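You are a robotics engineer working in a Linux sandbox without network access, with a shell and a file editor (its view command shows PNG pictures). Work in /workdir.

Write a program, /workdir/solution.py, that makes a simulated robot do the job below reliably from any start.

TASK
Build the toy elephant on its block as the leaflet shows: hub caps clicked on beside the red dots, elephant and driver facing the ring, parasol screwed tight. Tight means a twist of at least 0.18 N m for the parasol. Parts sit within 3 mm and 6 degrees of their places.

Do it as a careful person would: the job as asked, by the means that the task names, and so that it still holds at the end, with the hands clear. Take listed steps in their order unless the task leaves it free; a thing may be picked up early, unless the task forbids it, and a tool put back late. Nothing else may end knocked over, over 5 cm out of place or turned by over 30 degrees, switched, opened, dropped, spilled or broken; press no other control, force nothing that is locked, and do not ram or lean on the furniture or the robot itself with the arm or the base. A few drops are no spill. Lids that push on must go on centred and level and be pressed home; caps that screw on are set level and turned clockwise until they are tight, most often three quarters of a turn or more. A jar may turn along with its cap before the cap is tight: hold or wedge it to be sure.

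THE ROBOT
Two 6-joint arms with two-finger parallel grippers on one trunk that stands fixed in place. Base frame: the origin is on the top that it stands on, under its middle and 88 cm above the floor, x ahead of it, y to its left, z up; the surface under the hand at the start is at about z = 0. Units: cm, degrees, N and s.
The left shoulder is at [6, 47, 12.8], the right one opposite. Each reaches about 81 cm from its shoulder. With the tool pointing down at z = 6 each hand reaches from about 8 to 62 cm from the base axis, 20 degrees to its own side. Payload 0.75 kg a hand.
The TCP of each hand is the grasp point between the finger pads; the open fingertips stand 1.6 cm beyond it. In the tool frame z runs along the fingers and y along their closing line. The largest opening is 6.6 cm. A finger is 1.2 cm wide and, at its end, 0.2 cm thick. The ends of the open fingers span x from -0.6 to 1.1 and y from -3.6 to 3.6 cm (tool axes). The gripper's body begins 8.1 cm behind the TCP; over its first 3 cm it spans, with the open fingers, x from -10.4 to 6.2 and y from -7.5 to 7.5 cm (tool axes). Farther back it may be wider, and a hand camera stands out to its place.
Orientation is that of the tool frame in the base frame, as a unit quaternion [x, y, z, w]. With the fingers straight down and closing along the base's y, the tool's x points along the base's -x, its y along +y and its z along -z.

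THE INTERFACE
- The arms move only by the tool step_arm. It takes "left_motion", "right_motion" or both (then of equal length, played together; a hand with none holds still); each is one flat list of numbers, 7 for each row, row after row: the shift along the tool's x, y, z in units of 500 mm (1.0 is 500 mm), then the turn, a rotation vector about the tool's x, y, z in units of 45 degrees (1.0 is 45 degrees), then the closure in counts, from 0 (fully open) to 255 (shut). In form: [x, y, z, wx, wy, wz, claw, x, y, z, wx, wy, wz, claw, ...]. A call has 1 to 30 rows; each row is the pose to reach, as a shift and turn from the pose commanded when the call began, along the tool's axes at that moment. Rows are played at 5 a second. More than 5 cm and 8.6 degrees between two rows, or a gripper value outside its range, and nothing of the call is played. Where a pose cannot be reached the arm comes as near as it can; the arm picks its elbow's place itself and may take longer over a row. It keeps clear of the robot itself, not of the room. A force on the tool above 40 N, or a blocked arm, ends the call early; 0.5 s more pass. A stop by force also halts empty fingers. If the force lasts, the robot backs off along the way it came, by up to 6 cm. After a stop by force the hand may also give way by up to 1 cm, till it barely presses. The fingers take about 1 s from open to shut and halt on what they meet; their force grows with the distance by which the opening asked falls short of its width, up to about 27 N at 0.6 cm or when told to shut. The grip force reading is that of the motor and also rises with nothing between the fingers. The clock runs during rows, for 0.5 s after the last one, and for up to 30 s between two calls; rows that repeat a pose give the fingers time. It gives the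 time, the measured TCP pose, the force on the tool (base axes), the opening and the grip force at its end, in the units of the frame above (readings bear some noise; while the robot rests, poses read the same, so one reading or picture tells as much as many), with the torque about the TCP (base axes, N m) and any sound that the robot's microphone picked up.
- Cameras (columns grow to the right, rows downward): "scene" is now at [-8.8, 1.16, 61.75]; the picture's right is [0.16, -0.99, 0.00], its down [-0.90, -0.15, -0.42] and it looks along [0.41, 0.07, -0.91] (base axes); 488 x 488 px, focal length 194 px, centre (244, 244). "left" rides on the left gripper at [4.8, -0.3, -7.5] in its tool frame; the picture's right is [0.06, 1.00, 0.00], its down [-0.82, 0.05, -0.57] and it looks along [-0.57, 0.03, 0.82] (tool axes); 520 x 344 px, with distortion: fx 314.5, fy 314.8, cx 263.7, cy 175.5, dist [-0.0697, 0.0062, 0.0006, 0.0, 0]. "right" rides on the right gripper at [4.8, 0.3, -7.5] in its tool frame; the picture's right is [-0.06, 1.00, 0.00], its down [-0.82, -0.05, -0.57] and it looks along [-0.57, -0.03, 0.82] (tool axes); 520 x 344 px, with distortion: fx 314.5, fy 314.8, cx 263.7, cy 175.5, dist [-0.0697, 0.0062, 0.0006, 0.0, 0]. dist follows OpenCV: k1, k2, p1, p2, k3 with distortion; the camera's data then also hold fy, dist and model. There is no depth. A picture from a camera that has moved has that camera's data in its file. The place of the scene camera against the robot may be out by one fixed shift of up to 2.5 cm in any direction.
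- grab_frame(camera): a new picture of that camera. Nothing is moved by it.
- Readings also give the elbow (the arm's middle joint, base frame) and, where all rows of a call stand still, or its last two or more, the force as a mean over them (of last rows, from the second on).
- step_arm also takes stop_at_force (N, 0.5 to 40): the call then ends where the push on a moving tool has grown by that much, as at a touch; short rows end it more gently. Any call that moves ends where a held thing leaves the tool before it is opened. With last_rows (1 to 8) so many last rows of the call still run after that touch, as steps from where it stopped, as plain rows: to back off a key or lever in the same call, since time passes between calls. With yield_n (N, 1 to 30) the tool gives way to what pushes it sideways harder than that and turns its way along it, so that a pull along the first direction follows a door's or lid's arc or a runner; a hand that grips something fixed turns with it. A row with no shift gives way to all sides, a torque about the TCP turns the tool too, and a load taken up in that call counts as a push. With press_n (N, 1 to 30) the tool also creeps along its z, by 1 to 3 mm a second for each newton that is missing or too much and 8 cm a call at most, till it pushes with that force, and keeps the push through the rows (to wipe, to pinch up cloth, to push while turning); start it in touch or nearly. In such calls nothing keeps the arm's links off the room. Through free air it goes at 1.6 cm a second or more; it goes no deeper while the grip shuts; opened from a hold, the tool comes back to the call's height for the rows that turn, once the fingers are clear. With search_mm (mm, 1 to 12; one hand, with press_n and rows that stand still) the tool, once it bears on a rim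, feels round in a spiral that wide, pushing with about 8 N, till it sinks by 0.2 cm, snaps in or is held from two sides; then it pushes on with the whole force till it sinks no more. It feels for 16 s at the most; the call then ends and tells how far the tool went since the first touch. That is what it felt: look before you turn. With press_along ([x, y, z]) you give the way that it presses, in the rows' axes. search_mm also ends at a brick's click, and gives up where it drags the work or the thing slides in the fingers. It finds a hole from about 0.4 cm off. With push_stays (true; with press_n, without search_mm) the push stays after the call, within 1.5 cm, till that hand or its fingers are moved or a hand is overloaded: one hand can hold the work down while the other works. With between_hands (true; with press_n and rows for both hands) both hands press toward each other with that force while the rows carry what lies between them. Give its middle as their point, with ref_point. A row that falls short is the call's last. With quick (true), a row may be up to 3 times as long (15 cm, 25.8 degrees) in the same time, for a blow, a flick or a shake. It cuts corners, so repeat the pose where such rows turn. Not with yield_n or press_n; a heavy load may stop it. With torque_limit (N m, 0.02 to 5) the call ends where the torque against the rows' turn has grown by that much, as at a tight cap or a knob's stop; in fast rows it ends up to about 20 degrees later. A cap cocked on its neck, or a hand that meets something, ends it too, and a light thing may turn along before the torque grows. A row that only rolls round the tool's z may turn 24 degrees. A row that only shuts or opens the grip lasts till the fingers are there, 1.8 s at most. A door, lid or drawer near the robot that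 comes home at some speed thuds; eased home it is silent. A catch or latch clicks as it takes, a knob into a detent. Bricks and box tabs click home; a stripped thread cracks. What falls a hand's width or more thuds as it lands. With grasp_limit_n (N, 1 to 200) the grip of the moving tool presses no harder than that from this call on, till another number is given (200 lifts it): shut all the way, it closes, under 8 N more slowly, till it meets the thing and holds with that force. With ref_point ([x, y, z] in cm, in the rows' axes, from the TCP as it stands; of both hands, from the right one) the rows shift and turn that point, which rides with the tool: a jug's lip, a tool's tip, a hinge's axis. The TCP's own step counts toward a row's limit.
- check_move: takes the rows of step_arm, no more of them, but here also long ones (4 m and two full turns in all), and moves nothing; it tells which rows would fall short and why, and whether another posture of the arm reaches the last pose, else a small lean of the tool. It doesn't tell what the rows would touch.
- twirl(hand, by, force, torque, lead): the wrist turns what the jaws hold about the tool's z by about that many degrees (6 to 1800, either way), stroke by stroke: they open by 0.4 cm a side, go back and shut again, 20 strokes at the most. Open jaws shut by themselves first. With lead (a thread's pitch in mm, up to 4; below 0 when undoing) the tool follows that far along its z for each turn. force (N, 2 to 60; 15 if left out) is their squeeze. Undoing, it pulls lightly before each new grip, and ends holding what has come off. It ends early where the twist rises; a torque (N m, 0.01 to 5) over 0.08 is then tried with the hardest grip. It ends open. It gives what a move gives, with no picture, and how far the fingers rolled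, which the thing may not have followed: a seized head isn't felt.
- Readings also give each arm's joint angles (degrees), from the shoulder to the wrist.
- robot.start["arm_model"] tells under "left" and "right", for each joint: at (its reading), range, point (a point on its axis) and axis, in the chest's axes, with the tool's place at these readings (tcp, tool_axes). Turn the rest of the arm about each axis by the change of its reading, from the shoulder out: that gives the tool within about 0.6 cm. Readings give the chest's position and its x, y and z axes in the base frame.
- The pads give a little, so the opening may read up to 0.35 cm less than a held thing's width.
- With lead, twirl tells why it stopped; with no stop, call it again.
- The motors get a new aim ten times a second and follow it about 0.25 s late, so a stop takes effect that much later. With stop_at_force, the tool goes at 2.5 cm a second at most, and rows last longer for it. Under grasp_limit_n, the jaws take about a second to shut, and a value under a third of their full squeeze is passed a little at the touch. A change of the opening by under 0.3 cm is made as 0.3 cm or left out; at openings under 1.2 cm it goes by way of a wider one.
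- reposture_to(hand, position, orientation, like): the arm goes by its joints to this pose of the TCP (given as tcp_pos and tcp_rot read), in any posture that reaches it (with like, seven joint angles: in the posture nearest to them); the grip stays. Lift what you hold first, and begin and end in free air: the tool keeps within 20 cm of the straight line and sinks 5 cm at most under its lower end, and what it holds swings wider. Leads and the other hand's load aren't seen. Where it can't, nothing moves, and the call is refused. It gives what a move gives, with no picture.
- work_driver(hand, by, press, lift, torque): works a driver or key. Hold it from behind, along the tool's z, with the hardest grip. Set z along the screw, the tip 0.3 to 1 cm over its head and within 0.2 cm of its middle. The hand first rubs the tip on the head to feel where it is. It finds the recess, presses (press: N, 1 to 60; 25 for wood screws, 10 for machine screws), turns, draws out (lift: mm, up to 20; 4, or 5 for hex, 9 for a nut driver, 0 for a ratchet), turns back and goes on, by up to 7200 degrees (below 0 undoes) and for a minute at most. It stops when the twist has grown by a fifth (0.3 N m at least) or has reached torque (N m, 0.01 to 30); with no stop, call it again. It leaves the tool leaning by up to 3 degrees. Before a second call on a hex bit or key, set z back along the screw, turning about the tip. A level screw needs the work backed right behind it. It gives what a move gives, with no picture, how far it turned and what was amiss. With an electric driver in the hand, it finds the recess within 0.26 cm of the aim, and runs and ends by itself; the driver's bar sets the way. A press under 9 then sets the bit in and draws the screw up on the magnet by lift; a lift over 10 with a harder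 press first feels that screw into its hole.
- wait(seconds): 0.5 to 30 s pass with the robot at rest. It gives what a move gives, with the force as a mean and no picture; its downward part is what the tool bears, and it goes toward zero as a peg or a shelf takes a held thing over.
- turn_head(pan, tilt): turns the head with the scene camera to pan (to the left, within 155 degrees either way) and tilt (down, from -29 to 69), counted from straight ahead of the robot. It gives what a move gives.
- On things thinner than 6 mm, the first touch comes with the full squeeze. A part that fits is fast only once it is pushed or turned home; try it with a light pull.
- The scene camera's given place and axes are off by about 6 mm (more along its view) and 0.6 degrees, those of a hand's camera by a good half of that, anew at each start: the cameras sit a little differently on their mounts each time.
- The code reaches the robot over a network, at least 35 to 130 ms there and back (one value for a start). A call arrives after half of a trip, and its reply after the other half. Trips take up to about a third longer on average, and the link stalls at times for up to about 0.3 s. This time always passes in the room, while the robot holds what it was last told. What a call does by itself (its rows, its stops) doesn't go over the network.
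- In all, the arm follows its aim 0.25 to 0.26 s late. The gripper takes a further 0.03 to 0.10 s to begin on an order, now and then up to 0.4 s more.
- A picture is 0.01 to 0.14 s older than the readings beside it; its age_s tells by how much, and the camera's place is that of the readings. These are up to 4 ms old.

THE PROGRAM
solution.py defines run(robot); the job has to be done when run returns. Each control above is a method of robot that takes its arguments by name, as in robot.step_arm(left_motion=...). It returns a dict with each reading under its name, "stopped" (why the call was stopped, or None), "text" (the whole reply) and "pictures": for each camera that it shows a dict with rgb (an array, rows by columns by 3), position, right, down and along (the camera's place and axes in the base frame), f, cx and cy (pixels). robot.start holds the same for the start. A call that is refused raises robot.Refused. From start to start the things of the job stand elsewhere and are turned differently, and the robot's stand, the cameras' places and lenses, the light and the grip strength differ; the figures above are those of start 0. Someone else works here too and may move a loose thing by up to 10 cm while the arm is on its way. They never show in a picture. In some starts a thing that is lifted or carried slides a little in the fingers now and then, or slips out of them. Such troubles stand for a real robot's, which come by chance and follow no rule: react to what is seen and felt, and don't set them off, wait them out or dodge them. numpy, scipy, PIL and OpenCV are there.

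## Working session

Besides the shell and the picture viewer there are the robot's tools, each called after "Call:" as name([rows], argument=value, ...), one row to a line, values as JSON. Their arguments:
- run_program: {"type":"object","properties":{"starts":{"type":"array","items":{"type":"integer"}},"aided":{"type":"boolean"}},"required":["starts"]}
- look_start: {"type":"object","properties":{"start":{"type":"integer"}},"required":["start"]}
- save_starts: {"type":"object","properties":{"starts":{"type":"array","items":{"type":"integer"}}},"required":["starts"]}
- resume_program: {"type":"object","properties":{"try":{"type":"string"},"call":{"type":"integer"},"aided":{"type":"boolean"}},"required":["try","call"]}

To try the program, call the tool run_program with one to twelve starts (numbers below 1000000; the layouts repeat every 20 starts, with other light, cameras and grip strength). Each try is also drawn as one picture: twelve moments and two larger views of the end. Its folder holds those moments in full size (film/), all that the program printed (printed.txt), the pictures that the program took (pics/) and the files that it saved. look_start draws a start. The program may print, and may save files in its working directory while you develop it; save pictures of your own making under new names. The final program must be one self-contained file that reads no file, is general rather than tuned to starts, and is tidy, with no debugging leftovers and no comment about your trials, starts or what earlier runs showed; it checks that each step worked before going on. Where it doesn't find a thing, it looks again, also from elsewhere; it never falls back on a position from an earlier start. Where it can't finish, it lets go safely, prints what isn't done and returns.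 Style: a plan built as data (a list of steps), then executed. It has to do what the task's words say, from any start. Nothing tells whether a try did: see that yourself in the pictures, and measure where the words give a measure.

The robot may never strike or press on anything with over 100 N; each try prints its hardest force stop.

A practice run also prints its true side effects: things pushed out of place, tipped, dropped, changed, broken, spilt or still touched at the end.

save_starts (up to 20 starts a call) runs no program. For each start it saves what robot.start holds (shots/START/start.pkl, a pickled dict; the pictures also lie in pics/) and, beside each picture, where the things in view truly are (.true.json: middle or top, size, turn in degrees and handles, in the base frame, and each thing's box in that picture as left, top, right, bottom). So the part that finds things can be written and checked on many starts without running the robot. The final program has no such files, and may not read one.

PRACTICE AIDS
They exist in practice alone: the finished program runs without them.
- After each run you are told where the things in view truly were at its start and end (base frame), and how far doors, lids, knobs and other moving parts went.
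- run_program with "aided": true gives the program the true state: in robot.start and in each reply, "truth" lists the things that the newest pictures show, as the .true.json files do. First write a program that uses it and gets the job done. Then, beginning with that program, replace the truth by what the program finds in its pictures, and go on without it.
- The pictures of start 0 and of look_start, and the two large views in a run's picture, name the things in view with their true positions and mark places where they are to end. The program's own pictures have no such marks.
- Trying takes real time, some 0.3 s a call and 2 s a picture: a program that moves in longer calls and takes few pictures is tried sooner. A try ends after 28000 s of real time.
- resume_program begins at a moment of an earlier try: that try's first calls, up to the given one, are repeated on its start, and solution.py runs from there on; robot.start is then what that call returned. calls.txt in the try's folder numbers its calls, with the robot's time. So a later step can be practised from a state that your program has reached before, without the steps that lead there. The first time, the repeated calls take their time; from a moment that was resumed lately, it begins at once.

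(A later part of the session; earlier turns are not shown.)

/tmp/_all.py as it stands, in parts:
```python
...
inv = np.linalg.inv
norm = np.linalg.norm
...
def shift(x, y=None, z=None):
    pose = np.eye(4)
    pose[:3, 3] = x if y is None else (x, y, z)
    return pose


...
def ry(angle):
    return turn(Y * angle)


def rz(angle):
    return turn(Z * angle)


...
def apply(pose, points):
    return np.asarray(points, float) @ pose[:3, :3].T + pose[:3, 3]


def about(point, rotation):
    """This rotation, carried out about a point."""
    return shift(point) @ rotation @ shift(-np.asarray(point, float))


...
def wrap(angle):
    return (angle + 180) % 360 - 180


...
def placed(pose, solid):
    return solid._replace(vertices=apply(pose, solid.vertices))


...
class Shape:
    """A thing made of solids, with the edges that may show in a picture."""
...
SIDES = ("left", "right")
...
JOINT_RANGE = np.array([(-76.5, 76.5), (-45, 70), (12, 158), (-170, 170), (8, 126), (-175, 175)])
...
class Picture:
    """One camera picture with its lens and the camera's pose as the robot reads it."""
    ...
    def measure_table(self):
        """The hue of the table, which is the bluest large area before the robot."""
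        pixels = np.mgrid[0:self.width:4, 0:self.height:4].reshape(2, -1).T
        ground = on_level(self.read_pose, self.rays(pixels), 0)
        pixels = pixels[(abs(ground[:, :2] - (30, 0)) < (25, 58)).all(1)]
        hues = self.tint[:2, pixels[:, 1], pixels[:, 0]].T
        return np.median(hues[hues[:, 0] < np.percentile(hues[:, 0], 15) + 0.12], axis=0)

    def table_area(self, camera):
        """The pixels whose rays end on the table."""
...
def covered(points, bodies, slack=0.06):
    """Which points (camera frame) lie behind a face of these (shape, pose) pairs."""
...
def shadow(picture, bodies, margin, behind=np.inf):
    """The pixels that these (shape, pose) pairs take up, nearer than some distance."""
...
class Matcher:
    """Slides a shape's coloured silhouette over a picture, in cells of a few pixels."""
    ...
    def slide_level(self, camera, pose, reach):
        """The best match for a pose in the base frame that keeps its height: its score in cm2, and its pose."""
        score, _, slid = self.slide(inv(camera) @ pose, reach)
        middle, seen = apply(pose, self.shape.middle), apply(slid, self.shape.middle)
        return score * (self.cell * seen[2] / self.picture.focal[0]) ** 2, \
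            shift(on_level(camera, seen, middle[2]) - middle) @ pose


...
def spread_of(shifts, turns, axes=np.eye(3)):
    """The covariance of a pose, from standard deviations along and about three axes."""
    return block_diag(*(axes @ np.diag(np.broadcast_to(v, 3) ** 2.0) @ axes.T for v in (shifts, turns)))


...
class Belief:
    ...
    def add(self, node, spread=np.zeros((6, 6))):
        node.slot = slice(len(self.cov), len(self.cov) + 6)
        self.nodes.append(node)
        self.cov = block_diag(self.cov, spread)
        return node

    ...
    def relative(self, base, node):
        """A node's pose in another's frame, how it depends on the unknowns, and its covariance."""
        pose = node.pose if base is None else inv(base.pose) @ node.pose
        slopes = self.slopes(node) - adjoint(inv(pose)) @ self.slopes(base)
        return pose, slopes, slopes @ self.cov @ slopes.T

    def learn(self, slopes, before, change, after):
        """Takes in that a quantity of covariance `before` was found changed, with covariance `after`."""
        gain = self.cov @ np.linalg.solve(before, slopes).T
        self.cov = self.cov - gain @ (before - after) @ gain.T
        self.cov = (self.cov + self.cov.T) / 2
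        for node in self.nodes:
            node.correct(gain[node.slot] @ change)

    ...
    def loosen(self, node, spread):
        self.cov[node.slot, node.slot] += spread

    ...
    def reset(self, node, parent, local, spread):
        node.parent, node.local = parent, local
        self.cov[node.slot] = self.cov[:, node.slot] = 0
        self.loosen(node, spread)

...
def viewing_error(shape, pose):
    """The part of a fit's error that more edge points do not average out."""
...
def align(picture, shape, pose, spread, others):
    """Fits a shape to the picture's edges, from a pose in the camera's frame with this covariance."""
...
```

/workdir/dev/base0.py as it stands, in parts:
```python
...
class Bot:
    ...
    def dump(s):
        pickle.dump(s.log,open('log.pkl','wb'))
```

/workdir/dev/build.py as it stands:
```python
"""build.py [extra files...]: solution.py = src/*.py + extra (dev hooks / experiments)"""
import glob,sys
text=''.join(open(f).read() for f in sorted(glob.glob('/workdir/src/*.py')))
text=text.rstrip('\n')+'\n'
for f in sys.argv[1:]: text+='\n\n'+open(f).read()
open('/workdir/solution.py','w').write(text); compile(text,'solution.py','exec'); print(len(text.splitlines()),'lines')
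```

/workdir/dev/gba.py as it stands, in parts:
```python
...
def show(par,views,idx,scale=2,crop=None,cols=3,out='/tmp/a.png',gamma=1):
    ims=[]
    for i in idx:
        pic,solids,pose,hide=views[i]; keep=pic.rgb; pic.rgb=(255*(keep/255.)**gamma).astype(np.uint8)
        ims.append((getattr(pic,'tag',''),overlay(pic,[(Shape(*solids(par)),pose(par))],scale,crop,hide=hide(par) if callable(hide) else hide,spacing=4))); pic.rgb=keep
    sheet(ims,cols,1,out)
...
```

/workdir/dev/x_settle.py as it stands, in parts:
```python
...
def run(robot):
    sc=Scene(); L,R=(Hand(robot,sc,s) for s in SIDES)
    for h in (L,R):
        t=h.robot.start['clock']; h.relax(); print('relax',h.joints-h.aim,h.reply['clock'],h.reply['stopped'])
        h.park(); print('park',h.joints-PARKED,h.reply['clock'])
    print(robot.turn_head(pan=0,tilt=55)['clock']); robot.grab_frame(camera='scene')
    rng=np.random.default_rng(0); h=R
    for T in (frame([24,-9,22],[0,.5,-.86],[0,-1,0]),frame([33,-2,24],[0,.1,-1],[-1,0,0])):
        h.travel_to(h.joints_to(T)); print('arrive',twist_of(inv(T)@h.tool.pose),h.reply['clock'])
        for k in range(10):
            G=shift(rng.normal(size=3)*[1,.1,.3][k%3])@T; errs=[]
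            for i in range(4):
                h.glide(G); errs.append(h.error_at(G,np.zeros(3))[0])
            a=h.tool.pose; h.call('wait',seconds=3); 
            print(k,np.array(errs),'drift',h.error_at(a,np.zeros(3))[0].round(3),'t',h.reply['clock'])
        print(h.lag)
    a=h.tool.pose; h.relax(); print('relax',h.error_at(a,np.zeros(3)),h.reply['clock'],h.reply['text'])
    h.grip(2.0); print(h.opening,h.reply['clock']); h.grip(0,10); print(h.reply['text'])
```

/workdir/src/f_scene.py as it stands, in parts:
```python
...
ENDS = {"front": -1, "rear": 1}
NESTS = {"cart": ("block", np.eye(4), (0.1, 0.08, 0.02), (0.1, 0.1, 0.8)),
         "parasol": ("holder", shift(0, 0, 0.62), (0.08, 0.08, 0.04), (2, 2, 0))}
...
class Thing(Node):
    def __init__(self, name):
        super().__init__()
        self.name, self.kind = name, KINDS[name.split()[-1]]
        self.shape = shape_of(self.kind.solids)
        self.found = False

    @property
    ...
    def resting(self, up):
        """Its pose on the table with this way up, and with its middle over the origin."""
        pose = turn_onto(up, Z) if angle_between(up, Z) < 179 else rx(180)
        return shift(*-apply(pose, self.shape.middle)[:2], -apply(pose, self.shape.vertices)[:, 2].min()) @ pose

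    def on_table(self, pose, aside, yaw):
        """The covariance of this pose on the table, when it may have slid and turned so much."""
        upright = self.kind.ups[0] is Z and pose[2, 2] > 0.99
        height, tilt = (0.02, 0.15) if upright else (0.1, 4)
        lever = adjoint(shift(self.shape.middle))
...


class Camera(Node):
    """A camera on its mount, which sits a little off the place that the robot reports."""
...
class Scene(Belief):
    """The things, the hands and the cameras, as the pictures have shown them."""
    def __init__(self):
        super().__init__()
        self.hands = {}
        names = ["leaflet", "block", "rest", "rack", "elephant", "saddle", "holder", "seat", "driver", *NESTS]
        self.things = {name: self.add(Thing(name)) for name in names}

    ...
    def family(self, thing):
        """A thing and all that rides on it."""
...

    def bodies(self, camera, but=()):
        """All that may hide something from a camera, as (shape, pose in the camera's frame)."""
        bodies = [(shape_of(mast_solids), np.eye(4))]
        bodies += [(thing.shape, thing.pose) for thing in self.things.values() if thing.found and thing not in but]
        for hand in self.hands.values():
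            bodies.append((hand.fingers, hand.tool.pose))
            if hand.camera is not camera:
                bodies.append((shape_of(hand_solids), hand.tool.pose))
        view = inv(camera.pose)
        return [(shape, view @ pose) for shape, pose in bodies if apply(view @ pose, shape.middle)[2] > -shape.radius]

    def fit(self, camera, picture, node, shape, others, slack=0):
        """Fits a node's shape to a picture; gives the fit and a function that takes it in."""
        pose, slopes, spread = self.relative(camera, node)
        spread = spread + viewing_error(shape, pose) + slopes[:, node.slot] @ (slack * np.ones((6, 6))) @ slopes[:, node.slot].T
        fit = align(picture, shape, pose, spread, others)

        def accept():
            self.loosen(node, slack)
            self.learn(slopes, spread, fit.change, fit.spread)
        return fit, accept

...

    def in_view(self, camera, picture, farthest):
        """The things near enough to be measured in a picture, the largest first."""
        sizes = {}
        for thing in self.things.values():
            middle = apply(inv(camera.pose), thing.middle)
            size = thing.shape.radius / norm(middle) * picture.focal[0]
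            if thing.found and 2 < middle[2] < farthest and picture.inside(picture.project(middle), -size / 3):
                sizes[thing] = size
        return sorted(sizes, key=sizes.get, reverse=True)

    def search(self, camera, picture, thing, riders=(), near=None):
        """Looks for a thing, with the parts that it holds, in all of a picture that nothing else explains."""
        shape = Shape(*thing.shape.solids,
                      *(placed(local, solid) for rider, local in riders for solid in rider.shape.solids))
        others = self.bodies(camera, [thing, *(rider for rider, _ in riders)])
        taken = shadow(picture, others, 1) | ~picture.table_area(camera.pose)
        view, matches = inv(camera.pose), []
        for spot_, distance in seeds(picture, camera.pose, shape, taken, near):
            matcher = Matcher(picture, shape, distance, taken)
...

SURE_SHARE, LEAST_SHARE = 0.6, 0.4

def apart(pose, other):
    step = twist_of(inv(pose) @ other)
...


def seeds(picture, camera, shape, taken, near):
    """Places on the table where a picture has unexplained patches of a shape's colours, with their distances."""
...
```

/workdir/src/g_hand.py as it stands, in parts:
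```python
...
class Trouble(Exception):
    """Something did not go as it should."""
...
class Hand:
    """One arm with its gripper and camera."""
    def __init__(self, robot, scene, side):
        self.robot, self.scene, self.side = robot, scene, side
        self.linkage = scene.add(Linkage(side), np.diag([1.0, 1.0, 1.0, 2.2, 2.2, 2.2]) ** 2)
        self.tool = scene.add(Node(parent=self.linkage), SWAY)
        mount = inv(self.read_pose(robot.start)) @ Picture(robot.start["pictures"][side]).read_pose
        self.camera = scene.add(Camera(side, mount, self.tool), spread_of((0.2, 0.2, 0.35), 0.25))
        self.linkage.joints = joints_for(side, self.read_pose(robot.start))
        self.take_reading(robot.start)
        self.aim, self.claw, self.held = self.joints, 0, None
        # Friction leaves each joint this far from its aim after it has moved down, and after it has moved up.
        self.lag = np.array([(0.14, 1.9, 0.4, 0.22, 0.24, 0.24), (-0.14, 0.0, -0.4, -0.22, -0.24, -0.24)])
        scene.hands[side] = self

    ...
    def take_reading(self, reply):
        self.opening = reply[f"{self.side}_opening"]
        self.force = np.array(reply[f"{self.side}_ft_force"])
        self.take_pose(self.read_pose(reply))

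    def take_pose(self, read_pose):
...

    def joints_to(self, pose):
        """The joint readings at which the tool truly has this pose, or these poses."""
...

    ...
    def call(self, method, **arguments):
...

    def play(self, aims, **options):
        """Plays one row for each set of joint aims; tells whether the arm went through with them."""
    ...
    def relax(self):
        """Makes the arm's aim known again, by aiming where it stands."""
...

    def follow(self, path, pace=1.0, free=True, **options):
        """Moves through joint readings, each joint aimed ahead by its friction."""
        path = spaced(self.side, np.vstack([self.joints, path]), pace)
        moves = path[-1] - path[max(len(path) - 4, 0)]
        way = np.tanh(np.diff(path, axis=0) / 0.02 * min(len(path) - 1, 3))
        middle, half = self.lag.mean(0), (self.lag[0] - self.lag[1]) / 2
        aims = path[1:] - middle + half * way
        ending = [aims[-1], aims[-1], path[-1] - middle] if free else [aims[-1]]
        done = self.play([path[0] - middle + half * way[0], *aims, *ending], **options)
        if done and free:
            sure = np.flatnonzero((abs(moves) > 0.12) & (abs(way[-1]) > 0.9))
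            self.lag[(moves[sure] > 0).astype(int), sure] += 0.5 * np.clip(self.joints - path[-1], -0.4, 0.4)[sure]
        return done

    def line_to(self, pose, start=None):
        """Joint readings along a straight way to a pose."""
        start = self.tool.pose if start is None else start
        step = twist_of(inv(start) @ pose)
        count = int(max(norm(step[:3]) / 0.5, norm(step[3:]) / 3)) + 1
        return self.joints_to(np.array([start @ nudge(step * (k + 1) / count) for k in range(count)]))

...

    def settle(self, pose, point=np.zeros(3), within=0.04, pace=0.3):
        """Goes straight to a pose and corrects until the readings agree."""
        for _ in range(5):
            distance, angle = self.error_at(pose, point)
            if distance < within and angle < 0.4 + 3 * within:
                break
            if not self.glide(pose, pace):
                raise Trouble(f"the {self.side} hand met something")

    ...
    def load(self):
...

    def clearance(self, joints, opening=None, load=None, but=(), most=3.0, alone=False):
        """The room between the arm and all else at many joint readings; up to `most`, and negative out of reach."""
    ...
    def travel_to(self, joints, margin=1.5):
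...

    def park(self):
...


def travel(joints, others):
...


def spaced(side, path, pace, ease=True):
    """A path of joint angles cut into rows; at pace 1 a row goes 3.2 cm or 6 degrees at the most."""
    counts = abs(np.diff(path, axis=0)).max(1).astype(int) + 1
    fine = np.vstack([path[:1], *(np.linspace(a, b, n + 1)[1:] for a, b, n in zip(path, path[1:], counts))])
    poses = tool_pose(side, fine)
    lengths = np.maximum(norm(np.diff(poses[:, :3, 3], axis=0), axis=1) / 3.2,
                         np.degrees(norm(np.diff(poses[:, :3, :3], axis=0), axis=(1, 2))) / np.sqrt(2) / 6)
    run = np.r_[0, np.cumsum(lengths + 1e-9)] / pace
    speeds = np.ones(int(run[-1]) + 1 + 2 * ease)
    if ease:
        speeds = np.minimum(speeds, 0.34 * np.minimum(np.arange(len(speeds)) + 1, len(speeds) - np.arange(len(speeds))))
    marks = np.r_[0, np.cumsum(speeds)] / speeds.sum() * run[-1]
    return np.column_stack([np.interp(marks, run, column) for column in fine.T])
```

View /tmp/a.png

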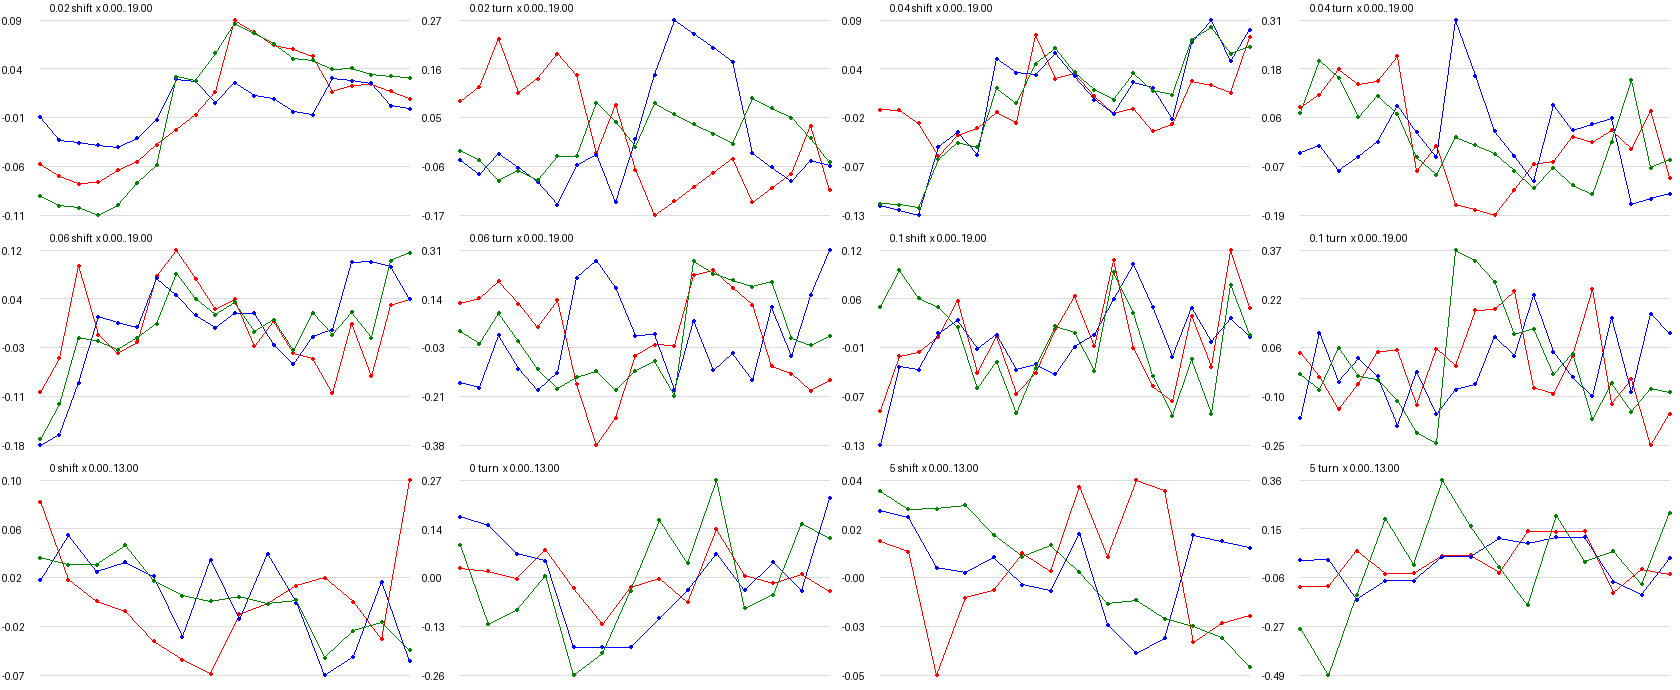

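```bash
cd /workdir; python3 - <<'E'
t=open('src/g_hand.py').read()
t=t.replace("np.array([(0.14, 1.9, 0.4, 0.22, 0.24, 0.24), (-0.14, 0.0, -0.4, -0.22, -0.24, -0.24)])","np.array([(0.1, 2.0, 0.65, 0.12, 0.17, 0.15), (-0.1, 0.05, 0.03, -0.12, -0.17, -0.15)])")
old=t[t.index("    def follow("):t.index("    def line_to(")]
t=t.replace(old,'''    def follow(self, path, pace=1.0, free=True, **options):
        """Moves through joint readings, each joint aimed ahead by its friction."""
        path = spaced(self.side, np.vstack([self.joints, path]), pace)
        ahead = np.minimum(np.arange(1, len(path)) + 1, len(path) - 1)
        ways = np.tanh((path[ahead] - path[np.maximum(ahead - 4, 0)]) / (0.04, 0.04, 0.06, 0.12, 0.12, 0.12))
        middle, half = self.lag.mean(0), (self.lag[0] - self.lag[1]) / 2
        aims = path[1:] - middle + half * ways
        ending = [aims[-1], aims[-1], path[-1] - middle] if free else [aims[-1]]
        done = self.play([path[0] - middle + half * ways[0], *aims, *ending], **options)
        if done and free:
            misses = np.clip(self.joints - path[-1], -0.5, 0.5) * (abs(ways[-1]) > 0.9)
            self.lag += misses * np.where([ways[-1] < 0, ways[-1] > 0], 0.35, 0.12)
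        return done

''')
t=t.replace("within=0.04, pace=0.3","within=0.1, pace=0.3").replace("for _ in range(5):\n            distance","for _ in range(4):\n            distance").replace("angle < 0.4 + 3 * within","angle < 0.4 + 4 * within")
open('src/g_hand.py','w').write(t)

t=open('src/f_scene.py').read()
old=t[t.index("    def fit(self"):t.index("    def in_view(")]
t=t.replace(old,'''    def fit(self, camera, picture, node, shape, others, slack):
        """Fits a node's shape to a picture; gives the fit and a function that takes it in."""
        pose, slopes, spread = self.relative(camera, node)
        spread = spread + viewing_error(shape, pose) + slack
        fit = align(picture, shape, pose, spread, others)

        def accept():
            self.loosen(node, slack)
            self.learn(slopes, spread, fit.change, fit.spread)
        return fit, accept

    def measure(self, camera, picture, thing, slack=None):
        """Whether a picture shows the thing where it should be; None if too little of it could show."""
        others = self.bodies(camera, [thing])
        fit, accept = self.fit(camera, picture, thing, thing.shape, others, 0)
        if slack is not None and fit.share < SURE_SHARE:
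            loose, accept_loose = self.fit(camera, picture, thing, thing.shape, others, slack)
            if loose.share > fit.share + 0.07:
                fit, accept = loose, accept_loose
        thing.fit = fit
        if fit.points < 25:
            return None
        if fit.share > LEAST_SHARE:
            accept()
        return fit.share > LEAST_SHARE

''')
old=t[t.index("    def search(self"):t.index("SURE_SHARE, LEAST")]
t=t.replace(old,'''    def match(self, camera, picture, thing, riders, near):
        """The best match for a thing that holds these riders, in all of a picture that nothing else explains."""
        shape = Shape(*thing.shape.solids,
                      *(placed(local, solid) for rider, local in riders for solid in rider.shape.solids))
        others = self.bodies(camera, [thing, *(rider for rider, _ in riders)])
        taken = shadow(picture, others, 1) | ~picture.table_area(camera.pose)
        view, matches, trials = inv(camera.pose), [], []
        rests = [rz(yaw) @ thing.resting(up) for up in thing.kind.ups
                 for spins in [thing.kind.spins if abs(up[2]) == 1 else 1]
                 for yaw in (np.arange(0, 360 / spins, 15) if spins else [0])]
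        for place, distance in seeds(picture, camera.pose, shape, taken, near):
            matcher = Matcher(picture, shape, distance, taken)
            reach = 0.7 * shape.radius / distance * picture.focal[0] + 2
            matches += [matcher.slide_level(camera.pose, shift(*place[:2], 0) @ rest, reach) for rest in rests]
        for score, pose in sorted(matches, key=lambda match: -match[0]):
            if len(trials) < 6 and score > 0 and all(apart(pose, trial.pose) for trial in trials):
                spread = thing.on_table(pose, 0.006 * norm(pose[:3, 3] - camera.pose[:3, 3]), 6)
                fit = align(picture, shape, view @ pose, spread + 9 * viewing_error(shape, view @ pose), others)
                trials.append(Match(score * fit.share ** 2, pose, fit, riders))
        return max(trials, key=lambda trial: trial.score, default=None)

    def search(self, camera, picture, thing, near=None):
        """Looks for a thing anywhere on the table, or near some place."""
        riders = [(rider, rider.local) for rider in self.things.values() if rider.parent is thing and rider.found]
        nested = [(self[name], nest[1]) for name, nest in NESTS.items() if nest[0] == thing.name and self[name].new]
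        choices = [riders + nested] + [riders] * (thing.name == "holder" and bool(nested))
        matches = [self.match(camera, picture, thing, choice, near) for choice in choices]
        best = max(filter(None, matches), key=lambda match: match.score, default=None)
        if best is None or best.fit.share < LEAST_SHARE or best.fit.points < 12:
            return False
        self.reset(thing, None, best.pose, thing.on_table(best.pose, 10, 30))
        pose, slopes, before = self.relative(camera, thing)
        gain = before @ inv(before + best.fit.spread + viewing_error(thing.shape, pose))
        self.learn(slopes, before + 1e-8 * np.eye(6), gain @ best.fit.change, before - gain @ before)
        thing.found, thing.new, thing.fit = True, False, best.fit
        for rider, local in best.riders:
            if rider.new:
                self.reset(rider, thing, local, spread_of(*NESTS[rider.name][2:]))
                rider.found, rider.new = True, False
        return True


Match = namedtuple("Match", "score pose fit riders")
''')
t=t.replace("        self.found = False\n","        self.found, self.new, self.confirmed, self.fit = False, True, False, None\n")
t=t.replace('''"block", "rest", "rack", "elephant", "saddle", "holder", "seat", "driver", *NESTS]''','''"block", "rest", "rack", "elephant", "saddle", "holder", "parasol", "seat", "driver"]
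        names += [name for name in NESTS if name not in names]''')
open('src/f_scene.py','w').write(t)
E
cat > src/h_eyes.py <<'E'
# ---------------------------------------------------------------- looking

DOWN = np.diag([-1.0, 1, -1, 1])


def reach_cost(joints):
    """How awkward postures are: it grows near the joints' ends and near full stretch."""
    room = np.nan_to_num(np.minimum(joints - JOINT_RANGE[:, 0], JOINT_RANGE[:, 1] - joints), nan=-1)
    cost = (np.maximum(1 - room / (6, 10, 36, 20, 18, 20), 0) ** 2 * (3, 3, 6, 3, 3, 3)).sum(-1)
    return np.where((room > (1, 3, 6, 3, 3, 3)).all(-1), cost, np.inf)


class Eyes:
    """Takes the pictures and keeps the scene true to them."""

    def __init__(self, robot, scene):
        self.robot, self.scene = robot, scene
        self.hands = list(scene.hands.values())
        self.head = scene.add(Camera("scene", np.eye(4)), spread_of(1.4, 0.5))
        self.finger_looks = dict.fromkeys(SIDES, 0)

    def picture(self, camera):
        picture = Picture(self.robot.grab_frame(camera=camera.name)["pictures"][camera.name])
        if camera is self.head:
            camera.local, camera.mount = picture.read_pose @ inv(camera.mount) @ camera.local, picture.read_pose
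        else:
            self.scene.hands[camera.name].take_pose(picture.read_pose @ inv(camera.mount))
        if camera.table_tint is None:
            camera.table_tint = picture.measure_table()
        picture.table_tint = camera.table_tint
        return picture

    def look(self, hand, slacks=None):
        """Measures all that a hand's camera shows; tells for each thing whether it was there."""
        scene, camera, slacks = self.scene, hand.camera, slacks or {}
        picture = self.last = self.picture(camera)
        if not hand.held and self.finger_looks[hand.side] < 4:
            fit, accept = scene.fit(camera, picture, hand.tool, hand.fingers, [], 0)
            if fit.share > 0.3:
                self.finger_looks[hand.side] += 1
                accept()
        seen = {}
        for thing in scene.in_view(camera, picture, 42):
            if thing.name != "leaflet":
                seen[thing] = scene.measure(camera, picture, thing, slacks.get(thing))
                thing.confirmed |= bool(seen[thing] and thing.fit.share > SURE_SHARE and thing.fit.points > 40)
        return seen

    def viewpoints(self, hands, point, distance, elevation, azimuth=None, hidden=()):
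        """Postures from which a hand's camera sees a point, as (hand, joints), the best first."""
        options = []
        grid = np.array(list(product(range(0, 360, 15), (-24, -12, 0, 12, 24), (1, 1.25, 1.6))))
        for hand in hands:
            mount = hand.camera.local
            poses = np.array([shift(point) @ rz(turned) @ ry(elevation + raised - 55) @ DOWN
                              @ shift(-mount[:3, 3] - mount[:3, 2] * distance * far) for turned, raised, far in grid])
            joints = hand.joints_to(poses)
            costs = reach_cost(joints) + abs(grid[:, 1]) / 15 + 4 * (grid[:, 2] - 1)
            costs += 0.004 * np.nan_to_num([travel(hand.joints, j) for j in joints])
            if azimuth is not None:
                costs += (wrap(grid[:, 0] - azimuth) / 45) ** 2
            options += [(cost, hand, j, pose @ mount) for cost, j, pose in zip(costs, joints, poses) if cost < np.inf]
        for _, hand, joints, camera in sorted(options, key=lambda option: option[0]):
            blockers = [(shape, inv(camera) @ hand.camera.pose @ pose)
                        for shape, pose in self.scene.bodies(hand.camera, hidden, everything=True)
                        if shape is not hand.fingers or pose[2, 3] > 12]
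            if not covered(apply(inv(camera), [point]), blockers, 0.5)[0] \
                    and hand.clearance(joints, load=hand.load())[0] > 2.0:
                yield hand, joints

    def go_and_see(self, point, distance=24, elevation=55, azimuth=None, hidden=(), hands=None):
        """Brings a free hand's camera to bear on a point; gives that hand."""
        free = hands or [hand for hand in self.hands if not hand.held]
        for tries, (hand, joints) in enumerate(self.viewpoints(free, point, distance, elevation, azimuth, hidden)):
            try:
                hand.travel_to(joints, 2.0)
                return hand
            except Trouble:
                if tries > 4:
                    break
        raise Trouble("no hand finds a place to look from")

    def overview(self, tilt=58):
        """A picture of the whole table, with the hands out of the way."""
        for hand in self.hands:
            hand.park()
        if abs(self.hands[0].reply["head pan, tilt"] - np.array([0, tilt])).max() > 2:
            self.hands[0].call("turn_head", pan=0, tilt=tilt)
        return self.picture(self.head)

    def confirm(self, thing, azimuth=None):
        """Has a close look at where a thing should be, and for it round about."""
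        for hand in self.hands:
            if not hand.held and norm(hand.tool.pose[:2, 3] - thing.middle[:2]) < 0:
                hand.park()
        hand = self.go_and_see(thing.middle, 19 + thing.shape.radius, 55, azimuth, self.scene.family(thing))
        thing.confirmed = False
        self.look(hand, {thing: thing.on_table(thing.pose, 0.5, 10)})
        if not thing.confirmed and self.scene.search(hand.camera, self.last, thing):
            self.look(hand)
        hand.park()
        return thing.confirmed

    def survey(self):
        """Finds everything on the table."""
        scene = self.scene
        picture = self.overview()
        loose = [thing for thing in scene.things.values() if thing.name not in NESTS or thing.name == "parasol"]
        for thing in loose:
            if not thing.found:
                scene.search(self.head, picture, thing)
        for thing in loose[1:]:
            if thing.found and not thing.confirmed and thing.parent is None and not self.confirm(thing):
                thing.found = False
        for thing in loose:
            if not thing.found:
                self.hunt(thing)

    def hunt(self, thing):
        """Looks for a thing that is not where it was, from the head and then with the hands."""
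        scene, last_place = self.scene, None if thing.new else thing.middle
        thing.found = False
        picture = self.overview()
        if scene.search(self.head, picture, thing) and self.confirm(thing):
            return
        thing.found = False
        taken = shadow(picture, scene.bodies(self.head), 1) | ~picture.table_area(self.head.pose)
        places = [place for place, _ in seeds(picture, self.head.pose, thing.shape, taken, None)][:4]
        grid = [np.array([x, y, 0.0]) for x in (10, 27, 44) for y in range(-38, 39, 19) if np.hypot(x, y) > 12]
        if last_place is not None:
            places = [last_place * (1, 1, 0), *places]
            grid.sort(key=lambda place: norm(place - last_place))
        for place in places + grid:
            try:
                hand = self.go_and_see(place + Z, 30, 70)
            except Trouble:
                continue
            self.look(hand)
            found = scene.search(hand.camera, self.last, thing)
            hand.park()
            if found and self.confirm(thing):
                return
            thing.found = False
        raise Trouble(f"the {thing.name} is nowhere to be seen")


E
python3 - <<'E'
t=open('/workdir/src/f_scene.py').read()
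t=t.replace("def bodies(self, camera, but=()):","def bodies(self, camera, but=(), everything=False):")
t=t.replace("for shape, pose in bodies if apply(view @ pose, shape.middle)[2] > -shape.radius]","for shape, pose in bodies\n                if everything or apply(view @ pose, shape.middle)[2] > -shape.radius]")
open('/workdir/src/f_scene.py','w').write(t)
E
cat > dev/hooks.py <<'E'
# ======== development hooks (never part of the final program)
import pickle, time, os, sys, traceback
np.set_printoptions(precision=2, suppress=True, linewidth=200)
LOG = open('log.txt', 'w', buffering=1)
def log(*a): print(f'[{DEV.calls} {DEV.clock:.0f}]', *a, file=LOG)
class DEV:
    calls = 0; clock = 0; looks = 0; job = None; cpu = 0
class Spy:
    def __init__(s, robot): s.r = robot; s.start = robot.start; s.Refused = robot.Refused
    def __getattr__(s, k):
        def f(**kw):
            r = getattr(s.r, k)(**kw); DEV.calls += 1; DEV.clock = r.get('clock', DEV.clock)
            known = ('stopped','text','clock','pictures','chest position','chest axes','head pan, tilt','truth')
            odd = {a: b for a, b in r.items() if a not in known and not a.split('_', 1)[-1] in ('tcp_pos','tcp_rot','ft_force','torque','opening','grip_force','joint angles','elbow','mean force','mean torque')}
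            if r.get('stopped') or odd: log('REPLY', k, r.get('stopped'), odd)
            if k == 'grab_frame': DEV.frame = r['pictures'][kw['camera']]
            return r
        return f
def freeze(scene):
    idx = {id(n): i for i, n in enumerate(scene.nodes)}
    enc = lambda v: ('@node', idx[id(v)]) if isinstance(v, Node) else v
    skip = ('kind', 'shape', 'fit', 'slot', 'robot', 'scene', 'linkage', 'tool', 'camera', 'reply')
    d = lambda o: {k: enc(v) for k, v in vars(o).items() if k not in skip}
    return dict(cov=scene.cov.copy(), nodes=[d(n) for n in scene.nodes], hands={s: d(h) for s, h in scene.hands.items()})
def thaw(scene, st):
    dec = lambda v: scene.nodes[v[1]] if isinstance(v, tuple) and len(v) == 2 and isinstance(v[0], str) and v[0] == '@node' else v
    scene.cov = st['cov'].copy()
    for o, d in [*zip(scene.nodes, st['nodes']), *((scene.hands[s], st['hands'][s]) for s in SIDES)]:
        for k, v in d.items(): setattr(o, k, dec(v))
def wrap_method(cls, name, after=None, before=None):
    f = getattr(cls, name)
    def g(self, *a, **k):
        b = before(self, *a, **k) if before else None
        r = f(self, *a, **k)
        if after: after(self, r, b, *a, **k)
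        return r
    setattr(cls, name, g)
def _look_before(self, hand, slacks=None, **k):
    return pickle.dumps(freeze(self.scene)), {t.name: v for t, v in (slacks or {}).items()}, time.process_time()
def _look_after(self, seen, b, hand, slacks=None, **k):
    os.makedirs('looks', exist_ok=True)
    pickle.dump(dict(side=hand.side, before=b[0], slacks=b[1], after=freeze(self.scene), frame=DEV.frame), open(f'looks/{DEV.calls}.pkl', 'wb'))
    log('look', hand.side, ' '.join(f"{t.name.replace(' ','_')}:{t.fit.share:.2f}/{t.fit.points}{'' if v else '?' if v is None else '!'}" for t, v in seen.items()), 'cpu %.1f' % (time.process_time() - b[2]))
wrap_method(Eyes, 'look', _look_after, _look_before)
def _search_after(self, r, b, camera, picture, thing, near=None):
    log('search', camera.name, thing.name, r, *((thing.middle, 'up', thing.pose[2, :3], 'share %.2f' % thing.fit.share) if r else ()))
    os.makedirs('looks', exist_ok=True)
    pickle.dump(dict(side=camera.name, before=b, thing=thing.name, after=freeze(self), frame=DEV.frame), open(f'looks/{DEV.calls}_{thing.name.replace(" ","_")}.pkl', 'wb'))
wrap_method(Scene, 'search', _search_after, lambda self, *a, **k: pickle.dumps(freeze(self)))
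_trouble_init = Trouble.__init__
def _ti(self, *a): _trouble_init(self, *a); log('TROUBLE', *a)
Trouble.__init__ = _ti
E
cat > dev/x_survey.py <<'E'
def run(robot):
    robot=Spy(robot); sc=Scene(); L,R=(Hand(robot,sc,s) for s in SIDES); eyes=Eyes(robot,sc)
    for h in (L,R): h.relax()
    try: eyes.survey()
    finally:
        print('; '.join(f"{t.name} {t.middle.round(1)}" for t in sc.things.values() if t.found and t.name.split()[0] not in ENDS))
        print(L.linkage.offsets,R.linkage.offsets,'cpu',round(time.process_time()))
E
python3 dev/build.py dev/hooks.py dev/x_survey.py
```

```text
1528 lines
```

Call:
run_program(starts=[3,12])

```text
start 3: the program crashed; ended at 462 s after 133 calls; force stops 0; side effects: none; picture: runs/012_start3/film.png
truly, at the start (base frame, cm): wheeled axle middle [23.4, 18.5, 3.0], turned 90.0 degrees; spoked wheel middle [12.5, -11.9, 3.0], turned 20.0 degrees; wheeled axle middle [30.2, 18.5, 3.0], turned 90.0 degrees; spoked wheel middle [18.9, -9.6, 3.0], turned 20.0 degrees; brass elephant middle [40.2, 15.6, 5.0], turned 2.0 degrees; red saddle middle [30.5, 34.1, 1.7], turned 0.0 degrees; round seat middle [3.5, 15.1, 1.0], turned -113.0 degrees; elephant driver middle [35.7, -12.4, 2.0], turned 102.0 degrees; parasol middle [24.8, -30.8, 2.4], turned 17.0 degrees; toy cart middle [31.7, 3.0, 4.7], turned -90.0 degrees; axle rest middle [26.8, 18.7, 1.6], turned -90.0 degrees; wheel rack middle [16.8, -13.6, 1.2], turned -70.0 degrees; toy elephant leaflet middle [55.5, 8.9, 13.3], turned -90.0 degrees; parasol block middle [41.6, -22.0, 1.0], turned -90.0 degrees
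truly, at the end (base frame, cm): wheeled axle middle [23.4, 18.5, 3.0], turned 90.0 degrees; spoked wheel middle [12.5, -11.9, 3.0], turned 20.0 degrees; wheeled axle middle [30.2, 18.5, 3.0], turned 90.0 degrees; spoked wheel middle [18.9, -9.6, 3.0], turned 20.0 degrees; brass elephant middle [40.2, 15.6, 5.0], turned 2.0 degrees; red saddle middle [30.5, 34.1, 1.7], turned 0.0 degrees; round seat middle [3.5, 15.1, 1.0], turned -113.0 degrees; elephant driver middle [35.7, -12.4, 2.0], turned 102.0 degrees; parasol middle [24.8, -30.8, 2.4], turned 17.0 degrees; parasol block middle [41.6, -22.0, 1.0], turned -90.0 degrees; axle rest middle [26.8, 18.7, 1.6], turned -90.0 degrees
leaflet [53.2  8.5 13.2]; block [33.1  2.8  2.7]; rest [27.4 18.5  1.6]; saddle [31.2 34.   1.7]; holder [ 42.  -22.3   1. ]; parasol [ 25.2 -30.9   2.4]; seat [ 4.1 15.1  1. ]; cart [32.3  2.8  4.6]
[-0.27 -0.34  0.5   0.05 -2.8  -1.23] [-0.75 -0.01 -0.12  0.32  0.34  0.5 ] cpu 40
Traceback (most recent call last):
  File "solution.py", line 1525, in run
    try: eyes.survey()
         ~~~~~~~~~~~^^
  File "solution.py", line 1438, in survey
    self.hunt(thing)
    ~~~~~~~~~^^^^^^^
  File "solution.py", line 1465, in hunt
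    raise Trouble(f"the {thing.name} is nowhere to be seen")
<run_path>.Trouble: the rack is nowhere to be seen

start 12: the program ran to its end; ended at 369 s after 105 calls; force stops 0; side effects: none; picture: runs/012_start12/film.png
truly, at the start (base frame, cm): wheeled axle middle [18.1, 4.7, 3.0], turned 100.0 degrees; spoked wheel middle [20.3, -19.2, 3.0], turned 8.0 degrees; wheeled axle middle [24.8, 5.9, 3.0], turned 100.0 degrees; spoked wheel middle [27.0, -18.2, 3.0], turned 8.0 degrees; brass elephant middle [38.2, 14.7, 5.0], turned 0.0 degrees; red saddle middle [29.9, 27.5, 1.7], turned -1.0 degrees; round seat middle [38.0, 33.8, 1.0], turned 3.0 degrees; elephant driver middle [34.7, -14.1, 2.0], turned -12.0 degrees; red hub cap middle [27.9, -24.4, 3.0], turned 8.0 degrees; parasol middle [30.9, -37.8, 4.4], turned -88.0 degrees; toy cart middle [31.8, -7.0, 4.7], turned -90.0 degrees; axle rest middle [21.4, 5.5, 1.6], turned -80.0 degrees; wheel rack middle [24.2, -21.7, 1.2], turned -82.0 degrees; toy elephant leaflet middle [53.7, 0.9, 13.3], turned -90.0 degrees; parasol block middle [30.9, -37.8, 1.0], turned -88.0 degrees
truly, at the end (base frame, cm): wheeled axle middle [18.1, 4.7, 3.0], turned 100.0 degrees; spoked wheel middle [20.3, -19.2, 3.0], turned 8.0 degrees; wheeled axle middle [24.8, 5.9, 3.0], turned 100.0 degrees; spoked wheel middle [27.0, -18.2, 3.0], turned 8.0 degrees; brass elephant middle [38.2, 14.7, 5.0], turned 0.0 degrees; red saddle middle [29.9, 27.5, 1.7], turned -1.0 degrees; round seat middle [38.0, 33.8, 1.0], turned 3.0 degrees; elephant driver middle [34.7, -14.1, 2.0], turned -12.0 degrees; red hub cap middle [27.9, -24.4, 3.0], turned 8.0 degrees; parasol middle [30.9, -37.8, 4.4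], turned -88.0 degrees; parasol block middle [30.9, -37.8, 1.0], turned -88.0 degrees; wheel rack middle [24.2, -21.7, 1.2], turned -82.0 degrees
leaflet [50.8  1.5 13.2]; block [32.6 -6.9  2.7]; rest [21.3  5.5  1.6]; rack [ 24.3 -21.7   1.2]; elephant [38.  14.8  4.9]; saddle [29.5 27.6  1.7]; holder [ 31.2 -37.9   1. ]; parasol [ 31.2 -37.8   4.5]; seat [37.6 34.1  1. ]; driver [ 34.8 -14.1   2. ]; cart [31.8 -6.9  4.6]
[ 1.31 -0.3   0.41 -1.96  1.44  1.45] [ 1.28 -0.08  0.01 -2.64 -1.01 -0.28] cpu 53
```

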